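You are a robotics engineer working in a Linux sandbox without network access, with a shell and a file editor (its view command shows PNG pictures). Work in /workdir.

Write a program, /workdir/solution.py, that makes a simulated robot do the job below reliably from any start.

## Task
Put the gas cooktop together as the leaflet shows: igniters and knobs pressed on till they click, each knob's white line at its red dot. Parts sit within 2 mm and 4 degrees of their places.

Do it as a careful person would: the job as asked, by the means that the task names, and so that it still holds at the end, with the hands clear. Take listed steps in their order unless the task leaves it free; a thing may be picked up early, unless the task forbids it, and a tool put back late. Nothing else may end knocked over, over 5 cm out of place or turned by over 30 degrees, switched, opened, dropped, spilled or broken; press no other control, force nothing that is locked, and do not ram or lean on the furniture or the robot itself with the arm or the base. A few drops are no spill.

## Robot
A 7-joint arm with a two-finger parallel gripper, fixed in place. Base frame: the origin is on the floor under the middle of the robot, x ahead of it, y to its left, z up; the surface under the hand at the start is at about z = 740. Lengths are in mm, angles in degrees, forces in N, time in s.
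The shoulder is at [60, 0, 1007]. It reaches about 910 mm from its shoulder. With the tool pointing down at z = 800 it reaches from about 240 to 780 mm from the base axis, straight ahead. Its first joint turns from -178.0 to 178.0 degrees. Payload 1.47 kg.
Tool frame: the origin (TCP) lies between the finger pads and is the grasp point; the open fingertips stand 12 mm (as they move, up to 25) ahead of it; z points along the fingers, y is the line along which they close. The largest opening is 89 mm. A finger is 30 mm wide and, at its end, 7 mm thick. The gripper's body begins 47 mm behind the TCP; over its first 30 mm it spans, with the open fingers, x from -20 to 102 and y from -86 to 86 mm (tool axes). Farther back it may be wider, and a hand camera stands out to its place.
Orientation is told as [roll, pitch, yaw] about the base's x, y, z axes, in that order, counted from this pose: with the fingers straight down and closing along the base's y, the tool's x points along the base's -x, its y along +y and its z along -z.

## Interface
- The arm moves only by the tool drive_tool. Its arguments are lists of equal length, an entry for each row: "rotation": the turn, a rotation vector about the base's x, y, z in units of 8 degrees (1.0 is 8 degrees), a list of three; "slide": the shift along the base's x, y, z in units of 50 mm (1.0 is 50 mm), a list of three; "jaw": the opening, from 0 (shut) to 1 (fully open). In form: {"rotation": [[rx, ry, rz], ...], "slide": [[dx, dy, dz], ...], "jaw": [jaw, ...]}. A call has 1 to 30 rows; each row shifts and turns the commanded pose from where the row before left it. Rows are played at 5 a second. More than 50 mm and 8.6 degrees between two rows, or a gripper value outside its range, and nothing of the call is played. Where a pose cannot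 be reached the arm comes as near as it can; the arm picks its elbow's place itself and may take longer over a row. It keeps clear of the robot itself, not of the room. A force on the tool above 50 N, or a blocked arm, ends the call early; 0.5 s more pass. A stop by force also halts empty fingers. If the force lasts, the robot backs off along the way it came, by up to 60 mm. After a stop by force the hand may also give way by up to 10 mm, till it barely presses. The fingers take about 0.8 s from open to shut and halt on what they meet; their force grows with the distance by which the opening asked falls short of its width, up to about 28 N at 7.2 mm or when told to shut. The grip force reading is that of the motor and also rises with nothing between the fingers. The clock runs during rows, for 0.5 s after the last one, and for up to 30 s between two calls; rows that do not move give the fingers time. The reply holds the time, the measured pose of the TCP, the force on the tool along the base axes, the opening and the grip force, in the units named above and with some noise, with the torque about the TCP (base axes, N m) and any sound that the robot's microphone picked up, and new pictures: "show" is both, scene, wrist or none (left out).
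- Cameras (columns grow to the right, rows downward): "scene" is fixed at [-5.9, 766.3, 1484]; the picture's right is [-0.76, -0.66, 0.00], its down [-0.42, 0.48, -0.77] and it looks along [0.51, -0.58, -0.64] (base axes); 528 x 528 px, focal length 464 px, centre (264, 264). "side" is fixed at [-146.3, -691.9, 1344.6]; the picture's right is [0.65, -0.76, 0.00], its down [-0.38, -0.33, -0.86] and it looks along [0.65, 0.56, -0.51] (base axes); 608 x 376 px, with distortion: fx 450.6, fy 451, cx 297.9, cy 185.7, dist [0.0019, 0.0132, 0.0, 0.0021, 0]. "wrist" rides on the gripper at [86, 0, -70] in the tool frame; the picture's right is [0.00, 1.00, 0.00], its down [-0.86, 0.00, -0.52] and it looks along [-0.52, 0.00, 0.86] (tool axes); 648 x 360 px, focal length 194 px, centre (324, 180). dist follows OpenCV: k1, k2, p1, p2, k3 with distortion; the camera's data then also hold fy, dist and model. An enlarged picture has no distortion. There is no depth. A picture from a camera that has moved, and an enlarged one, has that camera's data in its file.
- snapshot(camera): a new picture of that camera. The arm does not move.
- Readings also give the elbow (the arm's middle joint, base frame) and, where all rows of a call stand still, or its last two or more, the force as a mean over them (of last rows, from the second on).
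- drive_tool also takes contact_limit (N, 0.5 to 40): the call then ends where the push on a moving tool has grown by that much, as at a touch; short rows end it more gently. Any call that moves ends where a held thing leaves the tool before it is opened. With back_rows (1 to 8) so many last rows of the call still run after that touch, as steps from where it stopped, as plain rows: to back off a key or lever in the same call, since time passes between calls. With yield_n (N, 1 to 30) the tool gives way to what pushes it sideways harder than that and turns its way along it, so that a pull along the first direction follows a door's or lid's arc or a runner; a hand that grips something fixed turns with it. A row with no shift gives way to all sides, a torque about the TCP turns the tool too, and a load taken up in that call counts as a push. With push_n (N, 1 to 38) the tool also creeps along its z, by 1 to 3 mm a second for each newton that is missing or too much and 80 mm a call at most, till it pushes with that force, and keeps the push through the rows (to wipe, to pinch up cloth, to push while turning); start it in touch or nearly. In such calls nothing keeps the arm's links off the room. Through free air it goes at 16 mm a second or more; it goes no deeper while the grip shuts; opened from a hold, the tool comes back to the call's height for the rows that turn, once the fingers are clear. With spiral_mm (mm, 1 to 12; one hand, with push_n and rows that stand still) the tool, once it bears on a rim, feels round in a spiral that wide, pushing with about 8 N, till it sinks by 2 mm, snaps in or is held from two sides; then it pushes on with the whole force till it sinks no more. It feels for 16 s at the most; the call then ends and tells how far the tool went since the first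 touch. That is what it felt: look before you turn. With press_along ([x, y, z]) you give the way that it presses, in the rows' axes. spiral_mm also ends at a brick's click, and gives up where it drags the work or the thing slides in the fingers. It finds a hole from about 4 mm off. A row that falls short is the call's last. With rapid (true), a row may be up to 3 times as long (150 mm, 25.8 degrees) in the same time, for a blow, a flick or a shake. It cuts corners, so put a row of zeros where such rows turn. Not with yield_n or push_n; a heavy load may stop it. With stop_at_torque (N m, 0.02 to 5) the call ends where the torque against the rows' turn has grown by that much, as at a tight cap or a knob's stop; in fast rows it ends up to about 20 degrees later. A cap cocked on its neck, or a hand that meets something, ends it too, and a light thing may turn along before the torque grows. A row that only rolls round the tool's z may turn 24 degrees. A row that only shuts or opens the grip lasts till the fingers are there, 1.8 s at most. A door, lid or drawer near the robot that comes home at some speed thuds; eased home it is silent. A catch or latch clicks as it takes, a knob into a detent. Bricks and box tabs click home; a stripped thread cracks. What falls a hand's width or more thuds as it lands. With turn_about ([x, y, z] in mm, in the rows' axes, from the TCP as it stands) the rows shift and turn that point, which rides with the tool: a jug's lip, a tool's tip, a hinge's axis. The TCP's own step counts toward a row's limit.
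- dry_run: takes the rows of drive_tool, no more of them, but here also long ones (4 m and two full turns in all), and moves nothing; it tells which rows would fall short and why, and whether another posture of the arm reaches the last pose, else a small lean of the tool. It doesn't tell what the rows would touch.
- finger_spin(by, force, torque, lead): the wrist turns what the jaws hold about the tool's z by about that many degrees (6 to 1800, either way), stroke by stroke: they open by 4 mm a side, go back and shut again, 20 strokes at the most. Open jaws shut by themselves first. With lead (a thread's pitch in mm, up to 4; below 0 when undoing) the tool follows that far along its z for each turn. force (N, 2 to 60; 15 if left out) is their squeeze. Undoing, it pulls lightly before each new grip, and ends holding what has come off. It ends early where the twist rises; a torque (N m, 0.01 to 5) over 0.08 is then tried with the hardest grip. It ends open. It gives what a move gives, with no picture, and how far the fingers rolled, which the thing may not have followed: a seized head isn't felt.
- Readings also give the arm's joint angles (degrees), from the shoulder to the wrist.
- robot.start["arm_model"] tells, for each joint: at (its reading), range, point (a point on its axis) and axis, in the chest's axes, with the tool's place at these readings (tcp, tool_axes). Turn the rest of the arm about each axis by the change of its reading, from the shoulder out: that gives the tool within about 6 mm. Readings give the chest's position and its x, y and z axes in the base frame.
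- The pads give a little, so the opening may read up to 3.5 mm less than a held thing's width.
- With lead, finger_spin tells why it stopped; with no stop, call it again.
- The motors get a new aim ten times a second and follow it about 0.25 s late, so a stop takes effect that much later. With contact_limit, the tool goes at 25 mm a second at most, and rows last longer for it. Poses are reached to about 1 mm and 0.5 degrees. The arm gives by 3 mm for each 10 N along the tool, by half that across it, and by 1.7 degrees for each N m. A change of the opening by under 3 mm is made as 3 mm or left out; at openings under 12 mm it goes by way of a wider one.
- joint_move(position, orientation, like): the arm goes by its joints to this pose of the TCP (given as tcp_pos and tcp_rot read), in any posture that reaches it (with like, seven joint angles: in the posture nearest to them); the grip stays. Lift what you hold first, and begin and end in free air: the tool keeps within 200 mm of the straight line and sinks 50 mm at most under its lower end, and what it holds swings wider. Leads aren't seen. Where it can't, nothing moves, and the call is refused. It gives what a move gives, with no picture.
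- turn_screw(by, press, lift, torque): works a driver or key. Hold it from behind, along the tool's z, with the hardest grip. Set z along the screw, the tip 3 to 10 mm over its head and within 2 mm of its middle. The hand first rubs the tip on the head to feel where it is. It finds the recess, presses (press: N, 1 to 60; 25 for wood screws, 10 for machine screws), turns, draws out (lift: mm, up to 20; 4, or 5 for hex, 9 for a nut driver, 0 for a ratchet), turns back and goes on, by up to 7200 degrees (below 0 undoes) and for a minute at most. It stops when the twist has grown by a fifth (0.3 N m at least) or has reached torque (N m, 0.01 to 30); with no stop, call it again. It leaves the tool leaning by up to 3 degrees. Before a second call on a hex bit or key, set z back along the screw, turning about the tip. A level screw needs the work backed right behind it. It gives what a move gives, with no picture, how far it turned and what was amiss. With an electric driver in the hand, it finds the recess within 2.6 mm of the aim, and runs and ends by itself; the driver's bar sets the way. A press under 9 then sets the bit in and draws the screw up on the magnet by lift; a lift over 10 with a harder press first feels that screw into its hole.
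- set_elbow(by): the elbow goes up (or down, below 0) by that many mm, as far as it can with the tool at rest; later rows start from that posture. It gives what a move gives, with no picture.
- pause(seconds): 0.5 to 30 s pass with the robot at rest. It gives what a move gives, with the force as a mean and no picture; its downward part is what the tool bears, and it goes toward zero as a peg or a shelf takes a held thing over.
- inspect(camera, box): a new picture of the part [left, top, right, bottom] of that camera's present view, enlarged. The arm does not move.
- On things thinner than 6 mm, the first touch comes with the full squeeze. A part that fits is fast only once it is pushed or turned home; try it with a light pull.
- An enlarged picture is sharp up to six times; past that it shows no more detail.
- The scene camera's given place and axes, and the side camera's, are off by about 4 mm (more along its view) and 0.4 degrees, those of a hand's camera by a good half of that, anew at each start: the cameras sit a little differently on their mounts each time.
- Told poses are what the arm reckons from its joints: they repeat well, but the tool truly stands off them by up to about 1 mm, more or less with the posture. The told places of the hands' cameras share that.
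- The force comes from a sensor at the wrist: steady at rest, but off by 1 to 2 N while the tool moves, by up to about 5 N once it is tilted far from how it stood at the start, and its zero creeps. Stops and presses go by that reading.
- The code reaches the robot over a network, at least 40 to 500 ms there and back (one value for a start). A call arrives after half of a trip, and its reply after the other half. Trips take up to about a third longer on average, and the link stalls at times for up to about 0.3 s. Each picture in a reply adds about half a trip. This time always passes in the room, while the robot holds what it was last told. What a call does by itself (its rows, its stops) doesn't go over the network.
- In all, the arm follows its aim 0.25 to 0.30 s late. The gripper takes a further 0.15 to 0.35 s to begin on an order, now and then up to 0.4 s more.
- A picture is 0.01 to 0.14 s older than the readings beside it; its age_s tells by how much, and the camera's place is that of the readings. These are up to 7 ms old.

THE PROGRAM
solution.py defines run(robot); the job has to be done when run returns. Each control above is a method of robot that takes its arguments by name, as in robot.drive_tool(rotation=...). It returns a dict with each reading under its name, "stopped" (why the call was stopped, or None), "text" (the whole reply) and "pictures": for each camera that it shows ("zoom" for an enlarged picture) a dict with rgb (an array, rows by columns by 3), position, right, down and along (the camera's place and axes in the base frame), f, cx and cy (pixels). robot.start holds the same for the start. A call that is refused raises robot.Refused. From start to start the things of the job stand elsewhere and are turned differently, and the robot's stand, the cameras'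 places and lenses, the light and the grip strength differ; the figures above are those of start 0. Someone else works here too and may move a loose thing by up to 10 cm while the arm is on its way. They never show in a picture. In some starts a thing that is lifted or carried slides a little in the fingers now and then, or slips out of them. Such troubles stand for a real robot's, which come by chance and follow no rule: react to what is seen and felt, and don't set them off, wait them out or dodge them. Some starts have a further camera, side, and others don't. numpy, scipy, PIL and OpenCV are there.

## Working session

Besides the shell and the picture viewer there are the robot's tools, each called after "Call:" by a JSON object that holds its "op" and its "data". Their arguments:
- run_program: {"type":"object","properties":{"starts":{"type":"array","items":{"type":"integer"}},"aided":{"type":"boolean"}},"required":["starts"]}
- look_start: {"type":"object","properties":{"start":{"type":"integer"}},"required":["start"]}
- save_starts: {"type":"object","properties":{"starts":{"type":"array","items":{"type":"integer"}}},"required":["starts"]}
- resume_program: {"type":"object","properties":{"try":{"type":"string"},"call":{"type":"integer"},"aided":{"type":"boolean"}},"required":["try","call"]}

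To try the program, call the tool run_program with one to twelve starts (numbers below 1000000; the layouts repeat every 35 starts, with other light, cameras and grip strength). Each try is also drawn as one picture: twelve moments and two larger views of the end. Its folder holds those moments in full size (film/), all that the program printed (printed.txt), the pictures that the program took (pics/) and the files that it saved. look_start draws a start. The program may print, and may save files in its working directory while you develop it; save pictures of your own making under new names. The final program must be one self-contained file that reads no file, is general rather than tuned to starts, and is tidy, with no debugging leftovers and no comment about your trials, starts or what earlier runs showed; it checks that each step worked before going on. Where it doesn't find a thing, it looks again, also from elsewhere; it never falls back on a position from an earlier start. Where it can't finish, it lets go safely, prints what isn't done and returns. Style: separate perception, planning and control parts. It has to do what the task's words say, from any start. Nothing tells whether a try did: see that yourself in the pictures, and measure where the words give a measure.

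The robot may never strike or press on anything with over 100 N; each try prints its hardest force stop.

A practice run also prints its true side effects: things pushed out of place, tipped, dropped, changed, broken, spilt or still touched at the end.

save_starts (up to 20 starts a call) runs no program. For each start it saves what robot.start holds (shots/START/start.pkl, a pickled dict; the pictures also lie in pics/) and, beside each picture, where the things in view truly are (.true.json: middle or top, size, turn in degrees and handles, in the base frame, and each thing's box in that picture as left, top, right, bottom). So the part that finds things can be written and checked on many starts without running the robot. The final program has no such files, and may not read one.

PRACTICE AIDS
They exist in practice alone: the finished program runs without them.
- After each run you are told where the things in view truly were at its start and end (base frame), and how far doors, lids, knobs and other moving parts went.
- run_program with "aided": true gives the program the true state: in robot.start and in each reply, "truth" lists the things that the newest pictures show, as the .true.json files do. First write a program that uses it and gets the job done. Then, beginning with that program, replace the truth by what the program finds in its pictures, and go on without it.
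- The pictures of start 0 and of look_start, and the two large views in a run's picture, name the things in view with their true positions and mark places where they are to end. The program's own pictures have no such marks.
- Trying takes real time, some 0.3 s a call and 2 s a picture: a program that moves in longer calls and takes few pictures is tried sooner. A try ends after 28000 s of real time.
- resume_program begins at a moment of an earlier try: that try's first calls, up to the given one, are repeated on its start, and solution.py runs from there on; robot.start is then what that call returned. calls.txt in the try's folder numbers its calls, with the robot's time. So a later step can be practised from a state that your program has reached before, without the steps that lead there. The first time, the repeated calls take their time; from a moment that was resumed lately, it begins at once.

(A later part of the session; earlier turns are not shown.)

```bash
cd /workdir; cat src/70_looking.py
```

```text
# ----------------------------------------------------------------------------
# Control: looking around
# ----------------------------------------------------------------------------

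def locate_cooktop(arm):
    """Look around from high up until the cooktop shows; gives its frame."""
    kinematics, height = arm.kinematics, BENCH_HEIGHT_GUESS + COOKTOP_HEIGHT
    ahead, views = kinematics.azimuth(arm.tool[:3, 3]), []
    for turns in ((-35, 0, 35), (70, 105), (-70, -105)):
        for side in ahead + np.array(turns):
            point = kinematics.shoulder * [1, 1, 0] + 500 * towards(side) + height * UP
            target = arm.eye_pose(point - 60 * towards(side) + 480 * UP, point, side)
            if abs(wrap(side)) < 160 and arm.go_by_joints(target):
                views.append(arm.look(point, 2))
        for rise in (0, -20, 20, -40, 40):
            frame, score = find_cooktop(views[-3:], height + rise)
            if score > 0.7:
                return fit(views[-3:], FITTINGS, frame, (0, 1, 2, 5), (3, 2, 1.5))
    raise Setback("the cooktop is not to be seen")


def measure_cooktop(arm, cooktop):
    """Feel how high the plate is, then find the camera's mount and the cooktop's frame together."""
    spot, yaw = apply(cooktop, FREE_SPOTS[1]), yaw_of(cooktop)
    above = pose(spot + 110 * UP, hand_down(yaw))
    arm.set_jaw(14)
    if not arm.go_by_joints(shifted(above, 50 * UP)):
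        raise Setback("the cooktop is out of reach")
    arm.glide(shifted(above, (fingertip(14) - 95) * UP), 25)
    if not arm.touch(shifted(arm.aim, -35 * UP)):
        raise Setback("the plate is not where it was seen")
    arm.rest()
    cooktop = shifted(cooktop, (arm.tool[2, 3] - fingertip(arm.opening) - cooktop[2, 3]) * UP)
    arm.glide(above, 25)
    views = []
    for roll in (-105, -35, 35, 105):
        rolled = pose(above[:3, 3], hand_down(yaw + roll))
        if not arm.go_by_joints(rolled):
            arm.glide(rolled)
        views.append(arm.look())
    arm.mount, cooktop, miss = calibrate(views, cooktop, arm.mount)
    #DBG say('CAL',arm.mount[:3,3],cooktop[:3,3],yaw_of(cooktop),miss)
    arm.glide(shifted(arm.aim, 80 * UP), 25)
    return cooktop


class Scout:
    """Moves the hand among the things and looks at them, to keep the world up to date."""

    def __init__(self, arm, world):
        self.arm, self.world, self.kinematics = arm, world, arm.kinematics
        self.load = None
        self.leads = {kind: [] for kind in KINDS}
        self.doubts = set()

    def first_doubt(self, topic):
        """A poor picture sets the work on a part back once; after that, touch has to tell."""
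        first = topic not in self.doubts
        self.doubts.add(topic)
        return first

    @property
    def skin(self):
        """The points that ride with the tool."""
        arm = self.arm
        skins = [hand_shape(round(opening)).skin[::3] for opening in (arm.opening, max(arm.jaw, arm.opening))]
        return np.concatenate(skins + ([apply(self.load.frame, self.load.kind.shape.skin)] if self.load else []))

    def travel(self, target):
        arm, room = self.arm, Room(self.kinematics, self.world, 14 + self.load.kind.swing if self.load else 25)
        *legs, descent = plan_route(room, arm.aim, target, self.skin, 24 if self.load else 42)
        for leg in legs:
            arm.follow(leg)
            arm.straighten()
        arm.follow(descent)

    def survey(self, aside=0.0):
        """Look over the whole bench; `aside` shifts the camera, for a fresh angle."""
        arm, yaw = self.arm, yaw_of(self.world.cooktop)
        bench = upright(self.kinematics.shoulder * [1, 1, 0] + self.world.bench * UP, yaw)
        left = [(720, 420, 520), (540, 450, 470), (370, 400, 380)]
        tiles = left + [(370, 0, 370)] + [(x, -y, eye) for x, y, eye in left[::-1]]
        self.travel(pose(apply(bench, (400, 100, 380)), hand_down(yaw)))
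        views = []
        for x, y, eye in tiles:
            point = apply(bench, (x, y, 0))
            target = arm.eye_pose(apply(bench, (eye, 0.9 * y + aside, 500)), point, yaw)
            if not arm.go_by_joints(target):
                self.travel(target)
            views.append(arm.look(point, 3))
        self.world.update(views)
        #DBG say('SURVEY',len(self.world.loose),[(t.kind.name,round(t.match,2)) for t in self.world.loose if t.match<0.75])

    def view_from_above(self, point, height, zoom, slant=np.zeros(3)):
        """Look down at a point; `slant` is how far aside the camera stands for each mm of its height."""
        arm, outward = self.arm, self.kinematics.azimuth(point)
        arm.jaw = arm.jaw if self.load else WIDEST_OPENING
        room, skin, best = Room(self.kinematics, self.world, 40), self.skin, (np.inf, None)
        options = [(abs(roll) / 60 + back / 40 + 8 * (1 - scale), roll, back, scale) for roll in (0, -45, 45, -90, 90)
                   for back in (0, 50, 100, 150, 200) for scale in (1, 0.75)]
        for cost, roll, back, scale in sorted(options):
            if cost < best[0]:
                eye = point + scale * height * (UP + slant) - back * towards(outward)
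                target = arm.eye_pose(eye, point, outward + roll)
                target = shifted(target, max(0, room.lift(target, skin)) * UP)
                cost += min(self.kinematics.strain(target), 100) + room.trouble(target, skin)
                best = min(best, (cost, target), key=lambda option: option[0])
        self.travel(best[1])
        return arm.look(point, zoom)

    def slant_past_plate(self, point, radius):
        """The slant from which the plate's edge hides nothing within a radius of a point on the bench."""
        if self.world.floor_under(point) > self.world.bench:
            return np.zeros(3)
        return np.clip((radius - self.world.beyond_plate(point)) / 28, 0, 0.7) * self.world.away_from_plate(point)

    def search(self, kind, likely, point, height, slant):
        """Look at a point from either side of a slant. Gives a stray part, or None, and the two views."""
        aside = 0.22 * towards(90 + (heading(slant) if slant.any() else self.kinematics.azimuth(point)))
        height += 70 * (kind is SUPPORT)
        views = [self.view_from_above(point, height, 1.7, slant + side * aside) for side in (1, -1)]
        self.refit(views)
        thing = self.world.find_stray(views, kind, point, likely)
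        #DBG say('  lead',kind.name,np.round(apply(inverse(self.world.cooktop),point)),height,thing and (np.round(apply(inverse(self.world.cooktop),thing.middle),1),round(lean_of(thing.frame)),round(thing.match,2)))
        return thing, views

    def zoom_on(self, thing):
        distance = np.linalg.norm(thing.middle - apply(self.arm.tool, self.arm.mount[:3, 3]))
        return self.arm.look(thing.middle, max(1.01, 0.85 * distance / (thing.kind.shape.radius + 15)))

    def lose(self, thing):
        """Note that a part is somewhere near where it was thought to be."""
        for things in (self.world.loose, self.world.fitted):
            if thing in things:
                things.remove(thing)
        middle = thing.middle
        self.leads[thing.kind].append(shifted(thing.frame, min(0, self.world.floor_under(middle) + 50 - middle[2]) * UP))

    def clearly_seen(self, view, thing):
        whole = share_seen(view, *thing.body, [(PLATE, self.world.cooktop)])
        return whole > (0.9 if self.world.beyond_plate(thing.middle) > thing.kind.shape.radius else 0.7)

    def follow_lead(self, kind, frame):
        """Search around a frame for a part that was moved, dropped or misplaced; gives it, or None."""
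        world, point = self.world, apply(frame, kind.shape.middle)
        on_bench = np.r_[point[:2], world.bench]
        point = np.r_[point[:2], world.floor_under(point)]
        searches = [(point, 250, np.zeros(3)), (point, 380, np.zeros(3))]
        if abs(world.beyond_plate(point)) < 110:
            edge = on_bench - world.beyond_plate(point) * world.away_from_plate(point)
            searches.insert(1, (edge, 230, self.slant_past_plate(edge, OVERHANG)))
        for point, height, slant in searches:
            thing, views = self.search(kind, frame, point, height, slant)
            if thing and not (height < 300 and all(self.clearly_seen(view, thing) for view in views)):
                slant = self.slant_past_plate(thing.middle, kind.shape.radius)
                thing, _ = self.search(kind, thing.frame, thing.middle, 230, slant)
            if thing:
                world.loose = [other for other in world.loose if other.kind is not kind or not thing.overlaps(other)]
                world.loose.append(thing)
                return thing
        return None

    def revisit(self, thing):
        """A fresh, near sighting of a loose part, which may no longer be where it was seen."""
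        world, kind = self.world, thing.kind
        if world.floor_under(thing.middle) == world.bench and (thing.lies or lean_of(thing.frame) < 1):
            slant = self.slant_past_plate(thing.middle, kind.shape.radius)
            view = self.view_from_above(thing.middle, *((330, 1.8) if kind is SUPPORT else (250, 2)), slant)
            before = list(world.loose)
            world.update([view])
            seen = [other for other in world.loose if other.kind is kind and other not in before
                    and flat_distance(other.middle, thing.middle) < 20 and self.clearly_seen(view, other)]
            if seen:
                return max(seen, key=lambda other: other.match)
            world.loose = [other for other in world.loose if other.kind is not kind or other in before
                           or any(flat_distance(other.middle, old.middle) < 20 for old in before if old is not thing)]
        self.lose(thing)
        return self.follow_lead(kind, self.leads[kind].pop())

    def find(self, kind):
        """A loose part of a kind, freshly seen from close by. The search widens till one shows."""
        for aside, spots in ((0, []), (100, SEARCH_SPOTS), (-100, [])):
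            if aside:
                self.survey(aside)
            while self.leads[kind]:
                if thing := self.follow_lead(kind, self.leads[kind].pop()):
                    return thing
            for _ in range(kind.count + 2):
                known = [thing for thing in self.world.loose if thing.kind is kind]
                if known and (thing := self.revisit(max(known, key=lambda thing: thing.match))):
                    return thing
            for spot in spots:
                if thing := self.follow_lead(kind, self.world.cooktop @ pose(spot)):
                    return thing
        raise Hopeless(f"no {kind.name} is to be seen")

    def refit(self, views):
        """Correct the cooktop's frame by near pictures. Tells whether they show it."""
        world = self.world
        frame, match, shown = refit_cooktop(views, world.cooktop, [thing.body for thing in world.fitted])
        #DBG say('  cooktop',round(match,2),shown,np.round(change_between(world.cooktop,frame)[[0,1,2,5]],1))
        if match > 0.5 and shown > 150 * len(views):
            world.move_cooktop(frame)
            return True
        return False

    def sight_cooktop(self):
        """Make sure of the cooktop from where the hand is, or else seek it from higher up."""
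        arm, world = self.arm, self.world

        def unloaded(view):
            if self.load:
                view.mask(self.load.kind.shape, view.tool @ self.load.frame)
            return view

        if self.refit([unloaded(arm.look())]):
            return True
        views = [unloaded(self.view_from_above(apply(world.cooktop, at), 280, 1.5)) for at in BURNERS.values()]
        frame, score = find_cooktop(views, world.cooktop[2, 3])
        #DBG say('  refind',score,change_between(world.cooktop,frame))
        if score > 0.5 and abs(wrap(yaw_of(frame) - yaw_of(world.cooktop))) < 45:
            world.move_cooktop(frame)
        self.refit(views)
        return False

    def sight_load(self):
        """Correct the held part's pose in the hand by a picture. Tells whether it was about as thought."""
        arm, kind = self.arm, self.load.kind
        held = Thing(kind, arm.tool @ self.load.frame)
        view = self.zoom_on(held)
        view.masked[:] = 0
        seen = fit_held(view, kind, held.frame, arm.hand)
        if seen.match < 0.4:
            if self.first_doubt("held"):
                raise Setback("it does not show in the fingers")
            return True
        self.load.frame = inverse(arm.tool) @ seen.frame
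        return np.linalg.norm(apply(seen.frame, kind.shape.skin) - apply(held.frame, kind.shape.skin), axis=1).max() < 4.5

    def confirm(self, thing, view):
        """Whether a picture shows a part where it is thought to be."""
        seen = fit_resting([view], thing.kind, thing.frame, self.world.screens(thing), turn_known=True)
        #DBG say('  check',round(seen.match,2),np.round(change_between(thing.frame,seen.frame)[[0,1,5]],1))
        return seen.match > 0.55 and is_at(seen, thing.frame)

    def inspect_work(self):
        """Look once more at the parts that lie free on top; one that is not in its place counts as lost."""
        world = self.world
        for size, at in BURNERS.items():
            point = apply(world.cooktop, at)
            view = self.view_from_above(point, 260, 2)
            self.refit([view])
            for thing in list(world.fitted):
                if thing.kind in (SUPPORT, CAPS[size]) and flat_distance(thing.middle, point) < 20:
                    if not self.confirm(thing, view):
                        self.lose(thing)
```

```bash
cd /workdir; cat src/72_job.py; cat dev/dbg.py
```

```text
# ----------------------------------------------------------------------------
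# Control: handling the parts
# ----------------------------------------------------------------------------

class Fitter(Scout):
    """Takes the parts and fits them to the cooktop."""

    ATTEMPTS = 9

    def __init__(self, arm, world):
        super().__init__(arm, world)
        self.planner = Planner(arm.kinematics, world)

    def approach(self, thing, handling):
        """Come near a loose part and look once more. Gives the tool's pose for the grip."""
        self.arm.jaw = max(handling.opening, 14)
        self.travel(shifted(handling.tool, 55 * handling.back))
        thing.frame, screens = handling.start, self.world.screens(thing)
        view = self.zoom_on(thing)
        if share_seen(view, *thing.body, screens) > 0.5:
            seen = fit_resting([view], thing.kind, thing.frame, screens, turn_known=True)
            #DBG say('  again',round(seen.match,2),np.round(change_between(thing.frame,seen.frame)[[0,1,5]],1))
            if seen.match > 0.65 * thing.match:
                thing.frame = seen.frame
            elif self.first_doubt("loose"):
                self.lose(thing)
                raise Setback("it no longer shows where it lay")
        return thing.frame @ handling.grip.tool

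    def close_on(self, thing, handling, tool):
        """Go down to a part and shut the fingers on it. Tells whether they hold it."""
        arm, kind, width, back = self.arm, thing.kind, handling.grip.width, handling.back
        arm.jaw = handling.opening
        arm.glide(shifted(tool, 32 * back))
        met = arm.touch(shifted(tool, 5 * back), 3, 2) or arm.touch(shifted(tool, -3 * thing.lies * back))
        #DBG say('  down',met,np.round(change_between(tool,arm.tool)[:3],1))
        if met and (arm.tool - tool)[:3, 3] @ back > 2.5:
            return False
        if kind.soft:
            return arm.pinch(width)
        arm.set_jaw(0)
        #DBG say('  shut',arm.opening,arm.squeeze)
        return (6 if thing.lies else width - 4) < arm.opening < width + 2

    def take(self, thing, handling):
        """Grip a loose part as planned, and bring it out into the open."""
        arm, grip = self.arm, handling.grip
        #DBG say(' take',thing.kind.name,np.round(apply(inverse(self.world.cooktop),thing.middle)),f'm {thing.match:.2f} cost {handling.cost:.1f} open {handling.opening:.0f} w {grip.width:.0f} at',np.round(grip.tool[:3,3]),'lean',round(180-lean_of(handling.tool)),'roll',round(self.kinematics.roll(handling.tool)),round(self.kinematics.roll(handling.goal@grip.tool)))
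        tool = self.approach(thing, handling)
        if not self.close_on(thing, handling, tool):
            arm.set_jaw(handling.opening)
            arm.glide(shifted(tool, 55 * handling.back))
            self.planner.shunned.append(tool)
            self.lose(thing)
            raise Setback("the fingers did not get hold of it")
        self.world.loose.remove(thing)
        self.load = Thing(thing.kind, held_frame(thing, grip, arm.tool, arm.opening))
        arm.least_opening = 4 if thing.lies else arm.opening - 4
        way = self.planner.way_out(arm.aim, self.skin, handling.back)
        if not way and not thing.lies and lean_of(thing.frame) > 4:
            way = [shifted(arm.aim, 20 * unit(thing.frame[:3, 2] + UP))]
        arm.follow(paced([arm.aim, *way], 5) if way else [])
        #DBG inject(self)

    def holding_at(self, frame):
        """The tool's pose that has the held part in a frame."""
        if not self.load.kind.period and not is_lying(frame):
            frame = frame @ upright((0, 0, 0), -yaw_of(inverse(self.arm.aim @ self.load.frame) @ frame))
        return frame @ inverse(self.load.frame)

    def let_go(self):
        arm = self.arm
        thing = Thing(self.load.kind, arm.tool @ self.load.frame)
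        self.load, arm.least_opening = None, 0.0
        arm.relax()
        arm.set_jaw(max(arm.opening + 7, 15))
        arm.rise(55)
        return thing

    def park(self):
        """Set the held part down in a free place. Gives it, if it is then seen to lie there."""
        arm, world, kind = self.arm, self.world, self.load.kind
        places = self.planner.parking_places(Thing(kind, arm.tool @ self.load.frame))
        place = self.planner.setting(self.load, arm.opening, places) if places else None
        grip = inverse(self.load.frame)
        if place is None:
            spot = places[0][:3, 3] if places else apply(world.cooktop, FREE_SPOTS[1])
            place = pose(spot, (arm.aim @ self.load.frame)[:3, :3])
            place[2, 3] += world.floor_under(spot) - apply(place @ grip, self.skin)[:, 2].min()
        self.travel(shifted(place @ grip, (12 + kind.swing) * UP))
        arm.touch(shifted(arm.aim, -(20 + kind.swing) * UP))
        thing = self.let_go()
        if world.floor_under(thing.middle) > world.bench:
            self.refit([arm.look()])
        seen = world.levelled([self.zoom_on(thing)], Thing(kind, thing.frame, 0.0))
        #DBG say('  parked',round(seen.match,2),np.round(change_between(thing.frame,seen.frame)[:3],1))
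        if seen.match < 0.72:
            self.lose(thing)
            return None
        world.loose.append(seen)
        return seen

    def lower(self, goal):
        """Aim the held part at its place and lower it till it rests. Gives the tool's height at which it is seated."""
        arm, kind = self.arm, self.load.kind
        seated = self.holding_at(self.world.cooktop @ goal)
        gap, level = kind.entry - kind.seat, seated[2, 3]
        arm.follow(paced([arm.aim, shifted(seated, (gap + 7) * UP), shifted(seated, (gap + 2.5) * UP)], 3))
        arm.weigh()
        lag = (arm.aim - arm.tool)[:3, 3] * [1, 1, 0]
        if np.linalg.norm(lag) > 0.7:
            arm.follow([shifted(arm.aim, (lag - UP) / 2)])
        radii = [1.8, 2.6, 3.6]
        while True:
            met = arm.touch(shifted(arm.aim, (level - kind.sag - 3 - arm.aim[2, 3]) * UP), 4, 1)
            #DBG say('  put',met,np.round(change_between(seated,arm.tool)[:3],1))
            if arm.tool[2, 3] < level + kind.slack or not radii:
                return level
            while radii and not arm.rub(radii.pop(0)):
                pass

    def poise(self, goal, hover):
        """Hold the part level a little over its place, with both freshly seen."""
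        arm, world, load = self.arm, self.world, self.load
        for height in (hover + load.kind.swing, *[hover] * 4):
            self.travel(shifted(world.cooktop @ goal @ inverse(load.frame), height * UP))
            steady = self.sight_load()
            if not steady and self.planner.setting(load, arm.opening, [world.cooktop @ goal]) is None:
                raise Setback("it has slid too far in the fingers")
            if steady and height == hover and self.sight_cooktop():
                return
        raise Setback("it cannot be lined up with its place")

    def put(self, goal):
        """Set the held part into its place, given in the cooktop's frame, and press it home if it clicks."""
        arm, kind = self.arm, self.load.kind
        hover = kind.entry - kind.seat + 7
        for _ in range(3):
            self.poise(goal, hover)
            arm.sounds = ""
            level = self.lower(goal)
            seated = arm.tool[2, 3] < level + kind.slack
            if seated and kind.clicks:
                arm.press(47, arm.tool[2, 3] - level + 5)
                #DBG say('  pressed',round(arm.tool[2,3]-level,1),np.round(arm.push),arm.sounds)
            if arm.clicked if kind.clicks else seated:
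                return
            arm.glide(shifted(arm.aim, (level + hover - arm.aim[2, 3]) * UP), 5)
        self.planner.shunned.append(arm.aim)
        raise Setback("it does not go into its place")

    def make_room(self, thing):
        """Move a neighbour of a hemmed-in part out of the way."""
        other = self.planner.in_the_way(thing)
        other = other and self.revisit(other)
        if handling := other and self.planner.parking(other):
            self.take(other, handling)
            self.park()
        else:
            thing.match /= 2

    def fit_part(self, kind, goal):
        """One go at finding a part, fitting it and seeing that it sits right."""
        world, planner = self.world, self.planner
        if self.load:
            self.sight_load()
            self.park()
        thing = self.find(kind)
        if not kind.clicks and is_at(thing, world.cooktop @ goal):
            world.loose.remove(thing)
            world.fitted.append(Thing(kind, world.cooktop @ goal))
            return
        handling = planner.fitting(thing, world.cooktop @ goal)
        if handling is None:
            if not (handling := planner.parking(thing)):
                self.make_room(thing)
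                raise Setback("there was no room to grip it")
            self.take(thing, handling)
            thing = self.park()
            if not (handling := thing and planner.fitting(thing, world.cooktop @ goal)):
                raise Setback("it does not lie as it was laid")
        goal = inverse(world.cooktop) @ handling.goal
        self.take(thing, handling)
        self.put(goal)
        self.let_go()
        thing = Thing(kind, world.cooktop @ goal)
        world.fitted.append(thing)
        #DBG if kind.clicks: self.confirm(thing, self.zoom_on(thing))
        if not kind.clicks and not self.confirm(thing, self.zoom_on(thing)):
            self.lose(thing)
            raise Setback("it does not look right")

    def install(self, kind, at):
        """Fit a part, with a new go after each setback."""
        self.doubts.clear()
        for _ in range(self.ATTEMPTS):
            try:
                return self.fit_part(kind, pose(at + kind.seat * UP))
            except Setback as trouble:
                print(f"{kind.name}: {trouble}")
                #DBG say('SETBACK',kind.name,trouble)
                self.recover()
        raise Hopeless(f"the {kind.name} could not be fitted")

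    def recover(self):
        """Get the hand up into free air, and note where a part that has left it may lie."""
        arm = self.arm
        with contextlib.suppress(Slipped):
            if arm.tool[2, 3] < self.world.cooktop[2, 3] + 90:
                arm.rise(45)
            arm.straighten()
        if self.load and not arm.least_opening:
            #DBG say('  fell at',np.round(apply(inverse(self.world.cooktop),apply(arm.slip @ self.load.frame,(0,0,0)))),arm.sounds[-12:])
            self.lose(Thing(self.load.kind, arm.slip @ self.load.frame))
            self.load = None

    def stand_clear(self):
        """Set down what is still held, and take the hand away."""
        for _ in range(3):
            try:
                if self.load:
                    self.park()
                return self.travel(pose(apply(self.world.cooktop, (-120, 0, 220)), hand_down(yaw_of(self.world.cooktop))))
            except Setback:
                self.recover()


# ----------------------------------------------------------------------------
# The job
# ----------------------------------------------------------------------------

STEPS = ([(IGNITER, at) for at in SOCKETS.values()]
         + [(parts[size], at) for parts in (BASES, CROWNS, CAPS) for size, at in BURNERS.items()]
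         + [(kind, at) for kind in (SEAL, COLLAR, KNOB) for at in STEMS.values()]
         + [(SUPPORT, at) for at in BURNERS.values()])


def steps_left(world):
    return [(kind, at) for kind, at in STEPS
            if not any(thing.kind is kind and flat_distance(thing.middle, apply(world.cooktop, at)) < 10
                       for thing in world.fitted)]


def explore(arm):
    """The world with the cooktop in it, or None if that cannot be found."""
    for _ in range(3):
        try:
            return World(measure_cooktop(arm, locate_cooktop(arm)))
        except Setback as trouble:
            print(f"cooktop: {trouble}")
            arm.rise(100)
    return None


def assemble(fitter):
    """Fit the parts in the leaflet's order, and go back to those that a last look finds amiss."""
    world = fitter.world
    for _ in range(4):
        try:
            if not world.loose:
                fitter.survey()
            for kind, at in steps_left(world):
                fitter.install(kind, at)
            fitter.inspect_work()
            if not steps_left(world):
                return
        except Setback as trouble:
            print(f"looking around: {trouble}")
            #DBG say('SETBACK looking',trouble)
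            fitter.recover()


def run(robot):
    arm = Arm(robot)
    world = explore(arm)
    if world is None:
        print("Nothing is fitted: the cooktop was not found.")
        return
    fitter = Fitter(arm, world)
    try:
        assemble(fitter)
    except Hopeless as trouble:
        print(f"Stopped: {trouble}")
    finally:
        fitter.stand_clear()
        left = [kind.name for kind, _ in steps_left(world)]
        print("Not fitted: " + ", ".join(left) if left else "The cooktop is put together.")


import pickle, time
np.set_printoptions(precision=2, suppress=True, linewidth=200)
KEYS = {'stopped','clock','tcp_pos','tcp_rot','contact_force','wrist_torque','gripper_width','gripper_force','joint angles','elbow','chest position','chest axes','text','pictures','arm_model','truth','mean force','stops so far',"joints allow a turn about the tool's z of"}
SHOTS = []
ONLY = []
DROP = 0.0
import random
RNG = random.Random()
FUSE = [None]
CALLS = [0]
def say(*a):
    with open('out.txt', 'a') as f: f.write(f'{CALLS[0]:3d} ' + ' '.join(map(str, a)) + '\n')
def extra(reply):
    e = {k: reply[k] for k in set(reply) - KEYS if not k.startswith('stopped in row')}
    if e: say('    extra', e)
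def keep(arm, view):
    import sys
    fr = sys._getframe(2); tag = fr.f_code.co_name + '<' + fr.f_back.f_code.co_name
    w = fr.f_locals.get('self'); load = getattr(w, 'load', None); world = getattr(w, 'world', None)
    SHOTS.append(dict(call=CALLS[0], tag=tag, tool=arm.tool.copy(), opening=arm.opening, mount=arm.mount.copy(),
                      load=load and (load.kind.name, load.frame.copy()), cooktop=world and world.cooktop.copy(),
                      fitted=world and [(t.kind.name, t.frame.copy()) for t in world.fitted],
                      loose=world and [(t.kind.name, t.frame.copy(), t.match) for t in world.loose]))
    pickle.dump(SHOTS, open('shots.pkl', 'wb'))
def inject(w):
    FUSE[0] = RNG.randint(3, 24) if RNG.random() < DROP else None
class Counted:
    def __init__(s, r): s.r = r; s.start = r.start; s.Refused = r.Refused
    def __getattr__(s, n):
        f = getattr(s.r, n)
        def g(**k):
            CALLS[0] += 1
            if n == 'drive_tool' and FUSE[0] is not None:
                if 'contact_limit' in k: FUSE[0] = None
                elif FUSE[0] < len(k['jaw']):
                    i = FUSE[0]; FUSE[0] = None; m = min(len(k['jaw']), i + 4); pad = i + 4 - m if i < 26 else 0
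                    r = f(slide=k['slide'][:m] + [[0, 0, 0]] * pad, rotation=k['rotation'][:m] + [[0, 0, 0]] * pad, jaw=k['jaw'][:i] + [1.0] * (m - i + pad))
                    r['stopped'] = 'INJECTED: the held thing left the tool'; return r
                else: FUSE[0] -= len(k['jaw'])
            return f(**k)
        return g
_run = run
def run(robot):
    t = time.process_time()
    RNG.seed(str(robot.start['tcp_pos']))
    if ONLY: STEPS[:] = [s for s in STEPS if s[0] in ONLY]
    _run(Counted(robot))
    say('END cpu', round(time.process_time() - t))
```

```bash
cd /workdir; cat src/60_arm.py src/50_kinematics.py
```

```text
# ----------------------------------------------------------------------------
# Control: the arm, its fingers and its camera
# ----------------------------------------------------------------------------

class Setback(Exception):
    """A step did not go as planned; it may be tried again."""


class Slipped(Setback):
    """The held thing left the fingers."""


class Hopeless(Exception):
    """A step cannot be done."""


class Arm:
    """`tool` is the measured pose of the tool and `aim` the commanded one, around which it settles."""

    ROWS_PER_CALL = 30

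    def __init__(self, robot):
        self.robot = robot
        self.kinematics = Kinematics(robot.start)
        self.sounds, self.slip, self.least_opening = "", None, 0.0
        self.note(robot.start)
        self.aim, self.jaw = self.tool, self.opening
        self.weigh()
        self.mount = inverse(self.tool) @ told_camera(robot.start["pictures"]["wrist"])
        self.lens = View(robot.start["pictures"]["wrist"], np.eye(4), self.mount)

    def call(self, control, **arguments):
        try:
            return getattr(self.robot, control)(**arguments)
        except self.robot.Refused as refusal:
            raise Setback(f"{control} was refused: {refusal}") from refusal

    def note(self, reply):
        rotation = Rotation.from_euler("xyz", reply["tcp_rot"], degrees=True).as_matrix() @ FINGERS_DOWN
        self.tool = pose(reply["tcp_pos"], rotation)
        self.opening, self.squeeze = reply["gripper_width"], reply["gripper_force"]
        self.force = np.array(reply["contact_force"], float)
        self.joints = np.array(reply["joint angles"], float)
        self.stopped, self.rested = reply["stopped"] or "", False
        self.sounds += str(reply.get("heard", ""))
        #DBG extra(reply)
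        #DBG if self.stopped and 'as was asked' not in self.stopped: say('    STOP',self.stopped)
        if self.least_opening and ("left the tool" in self.stopped or self.opening < self.least_opening):
            self.aim, self.slip, self.least_opening = self.tool, self.tool, 0.0
            raise Slipped("it slipped out of the fingers")

    @property
    def hand(self):
        return hand_shape(round(self.opening))

    def play(self, poses, **options):
        """Drive through poses, one a row. Tells whether all of them were played."""
        for first in range(0, len(poses), self.ROWS_PER_CALL):
            line = [self.aim] + poses[first:first + self.ROWS_PER_CALL]
            rows = np.array([change_between(a, b) for a, b in zip(line, line[1:])])
            self.note(self.call("drive_tool", slide=(rows[:, :3] / 50).tolist(), rotation=(rows[:, 3:] / 8).tolist(),
                                jaw=[self.jaw / WIDEST_OPENING] * len(rows), **options))
            if "on the row's line" in self.stopped:
                way = unit(line[-1][:3, 3] - line[0][:3, 3])
                self.aim = shifted(line[0], way * (way @ (self.tool[:3, 3] - line[0][:3, 3])))
                return False
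            self.aim = line[-1]
            miss = change_between(self.tool, self.aim)
            if self.stopped or max(np.linalg.norm(miss[:3]), np.linalg.norm(miss[3:])) > 3 + 0.8 * np.linalg.norm(self.force):
                #DBG say('    SHORT',np.round(miss,1),self.joints,self.force)
                self.aim = self.tool
                return False
        return True

    def follow(self, poses):
        if not self.play(poses):
            raise Setback("the arm did not get where it was sent")

    def glide(self, target, step=12.0):
        self.follow(paced([self.aim, target], step))

    def touch(self, target, limit=3.0, step=0.8):
        """Creep towards a pose. Tells whether something was met on the way."""
        change = change_between(self.aim, target)
        count = max(1, math.ceil(np.linalg.norm(change[:3]) / step))
        return not self.play([moved(self.aim, change * (i + 1) / count) for i in range(count)], contact_limit=limit)

    @property
    def clicked(self):
        return "snap" in self.sounds or "click" in self.sounds

    @property
    def push(self):
        """The force on the tool since it was last weighed."""
        return self.force - self.weight

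    def weigh(self):
        self.weight = self.force

    def press(self, force, depth):
        """Push straight down, giving way sideways, till it clicks, bears that force or has sunk that deep."""
        floor = self.tool[2, 3] - depth
        for _ in range(25):
            if self.clicked or self.push[2] > force - 1 or self.tool[2, 3] < floor:
                return
            sideways = self.push * [1, 1, 0]
            step = unit(sideways) * np.clip(0.3 * (np.linalg.norm(sideways) - 0.7), 0, 1.5)
            step -= np.clip(0.35 * (force - self.push[2]), 1, 3.5) * UP
            self.follow([shifted(self.aim, step / 2), shifted(self.aim, step)])
            #DBG say('   push',np.round(self.tool[:3,3],1),round(self.aim[2,3]-self.tool[2,3],1),self.push,self.sounds)

    def rub(self, radius):
        """Bear lightly on what was met and go once round a circle. Tells whether the tool sank in."""
        centre, height = pose(np.r_[self.aim[:2, 3], self.tool[2, 3] - 2.5], self.aim[:3, :3]), self.tool[2, 3]
        for angles in np.split(np.arange(0, 360, 30), 2):
            self.follow([shifted(centre, radius * towards(angle)) for angle in angles])
            #DBG say('   rub',radius,np.round((self.tool-centre)[:2,3],1),round(self.tool[2,3]-height,1),self.push)
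            if self.tool[2, 3] < height - 1.3:
                self.follow([pose(self.tool[:3, 3], self.aim[:3, :3])])
                return True
        self.follow([centre])
        return False

    def rise(self, height):
        self.play(paced([self.aim, shifted(self.aim, height * UP)], 12))

    def relax(self):
        """Take back the push, so that the hand stays where it is when it lets go."""
        if self.tool[2, 3] - self.aim[2, 3] > 1.5:
            self.glide(pose(self.tool[:3, 3] - 0.7 * UP, self.aim[:3, :3]), 4)

    def rest(self, seconds=0.5):
        self.note(self.call("pause", seconds=seconds))
        self.rested = True

    def set_jaw(self, opening):
        self.jaw = float(np.clip(opening, 0, WIDEST_OPENING))
        self.play([self.aim] * 4)

    def pinch(self, width):
        """Close just firmly on a soft thing, which may prove thinner than it looks. Tells whether it is held."""
        for opening in (width - 2, width - 3.4):
            self.set_jaw(opening)
            #DBG say('  shut',self.opening,self.squeeze)
            if self.opening > opening + 0.9:
                return True
            self.set_jaw(width + 3)
        return False

    def go_by_joints(self, target, like=None):
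        """Go to a pose, in the plain posture unless another is given. Tells whether there was a way."""
        like = self.kinematics.joints(target) if like is None else like
        if like is None:
            return False
        angles = Rotation.from_matrix(target[:3, :3] @ FINGERS_DOWN).as_euler("xyz", degrees=True)
        try:
            reply = self.call("joint_move", position=target[:3, 3].tolist(), orientation=angles.tolist(), like=like.tolist())
        except Setback:
            #DBG say('    REFUSED',self.joints,like,target[:3,3])
            return False
        self.note(reply)
        self.aim = self.tool if self.stopped else target
        return True

    def straighten(self):
        """Rows let the elbow wander: bring it back to the plain posture, in steps that barely move the tool."""
        start, plain = self.joints, self.kinematics.joints(self.aim)
        if plain is None or np.abs(plain - start).max() < 20:
            return
        first, middle, last = (self.kinematics.forward(joints)[0][:3, 3] for joints in np.linspace(start, plain, 3))
        steps = math.ceil(math.sqrt(np.linalg.norm(middle - (first + last) / 2) / 4 + 0.1))
        #DBG say('    straighten',start,steps)
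        for step in range(1, steps + 1):
            self.go_by_joints(self.aim, start + (plain - start) * step / steps)

    def eye_pose(self, eye, point, camera_side):
        """The tool's pose that has the camera at `eye` with `point` in clear view, above the fingers."""
        ahead = (point - eye) @ towards(camera_side)
        squint = math.degrees(math.acos(self.mount[2, 2]))
        rotation = hand_down(camera_side, math.degrees(math.atan2(ahead, eye[2] - point[2])) + squint - 12)
        return pose(eye - rotation @ self.mount[:3, 3], rotation)

    def look(self, point=None, zoom=1.0):
        """A picture from the hand's camera, enlarged around a point, with the hand masked out."""
        if not self.rested:
            self.rest()
        if zoom <= 1:
            reply = self.call("snapshot", camera="wrist")
        else:
            self.lens.remount(self.tool @ self.mount)
            size = np.round(self.lens.size / min(zoom, 6))
            corner = np.clip(np.round(self.lens.project(point) - size / 2), 0, self.lens.size - size)
            reply = self.call("inspect", camera="wrist", box=np.r_[corner, corner + size].astype(int).tolist())
        view = View(reply["pictures"]["wrist" if zoom <= 1 else "zoom"], self.tool, self.mount)
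        view.mask(self.hand, self.tool)
        #DBG keep(self,view)
        return view


# ----------------------------------------------------------------------------
# Planning
# ----------------------------------------------------------------------------

class Kinematics:
    """The arm's joints for a pose of the tool, with the elbow straight above the line to the wrist."""

    FREE = [0, 1, 3, 4, 5, 6]

    def __init__(self, start):
        model = start["arm_model"]
        chest = pose(start["chest position"], np.array(start["chest axes"]).T)
        self.at, self.range = np.array(model["at"]), np.array(model["range"])
        self.points = apply(chest, model["point"])
        self.axes = unit(np.array(model["axis"]) @ chest[:3, :3].T)
        self.tool = chest @ pose(model["tcp"], np.array(model["tool_axes"]).T)
        self.shoulder = self.points[1]

    def azimuth(self, point):
        return heading(point - self.shoulder)

    def roll(self, tool):
        """How far the camera is turned from facing away from the shoulder."""
        return wrap(heading(tool[:3, 1]) + 90 - self.azimuth(tool[:3, 3]))

    def forward(self, joints):
        frame, points, axes = np.eye(4), [], []
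        for point, axis, angle in zip(self.points, self.axes, joints - self.at):
            points.append(apply(frame, point))
            axes.append(frame[:3, :3] @ axis)
            rotation = turn(axis * angle)
            frame = frame @ pose(point - rotation @ point, rotation)
        return frame @ self.tool, np.array(points), np.array(axes)

    def joints(self, tool):
        """The joint angles for a pose, or None where it is out of reach."""
        joints = np.array([self.azimuth(tool[:3, 3]), 15, 0, 110, 0, 60, -self.roll(tool)])
        for _ in range(40):
            reached, points, axes = self.forward(joints)
            miss = np.r_[tool[:3, 3] - reached[:3, 3], 200 * cv2.Rodrigues(tool[:3, :3] @ reached[:3, :3].T)[0].ravel()]
            if np.linalg.norm(miss) < 0.5:
                return joints
            rates = np.r_[np.cross(axes, reached[:3, 3] - points).T, 200 * axes.T][:, self.FREE]
            step = np.degrees(np.linalg.solve(rates.T @ rates + 25 * np.eye(6), rates.T @ miss))
            joints[self.FREE] += step * min(1, 20 / np.abs(step).max())
        return None

    def strain(self, tool):
        """Zero for an easy pose; it grows towards a straight elbow or wrist and towards the joints' ends."""
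        joints = self.joints(tool)
        if joints is None:
            return np.inf
        elbow, twist, bend, roll = joints[3], abs(joints[4]), joints[5], abs(joints[6])
        if elbow < 32 or elbow > 172 or roll > 166 or (bend < 12 and twist > 45):
            return np.inf
        overs = (55 - elbow) / 15, (twist - 60) / 30, min(28 - bend, 24) / 10, (roll - 90) / 40
        return sum(max(0, over) ** 2 for over in overs)
```

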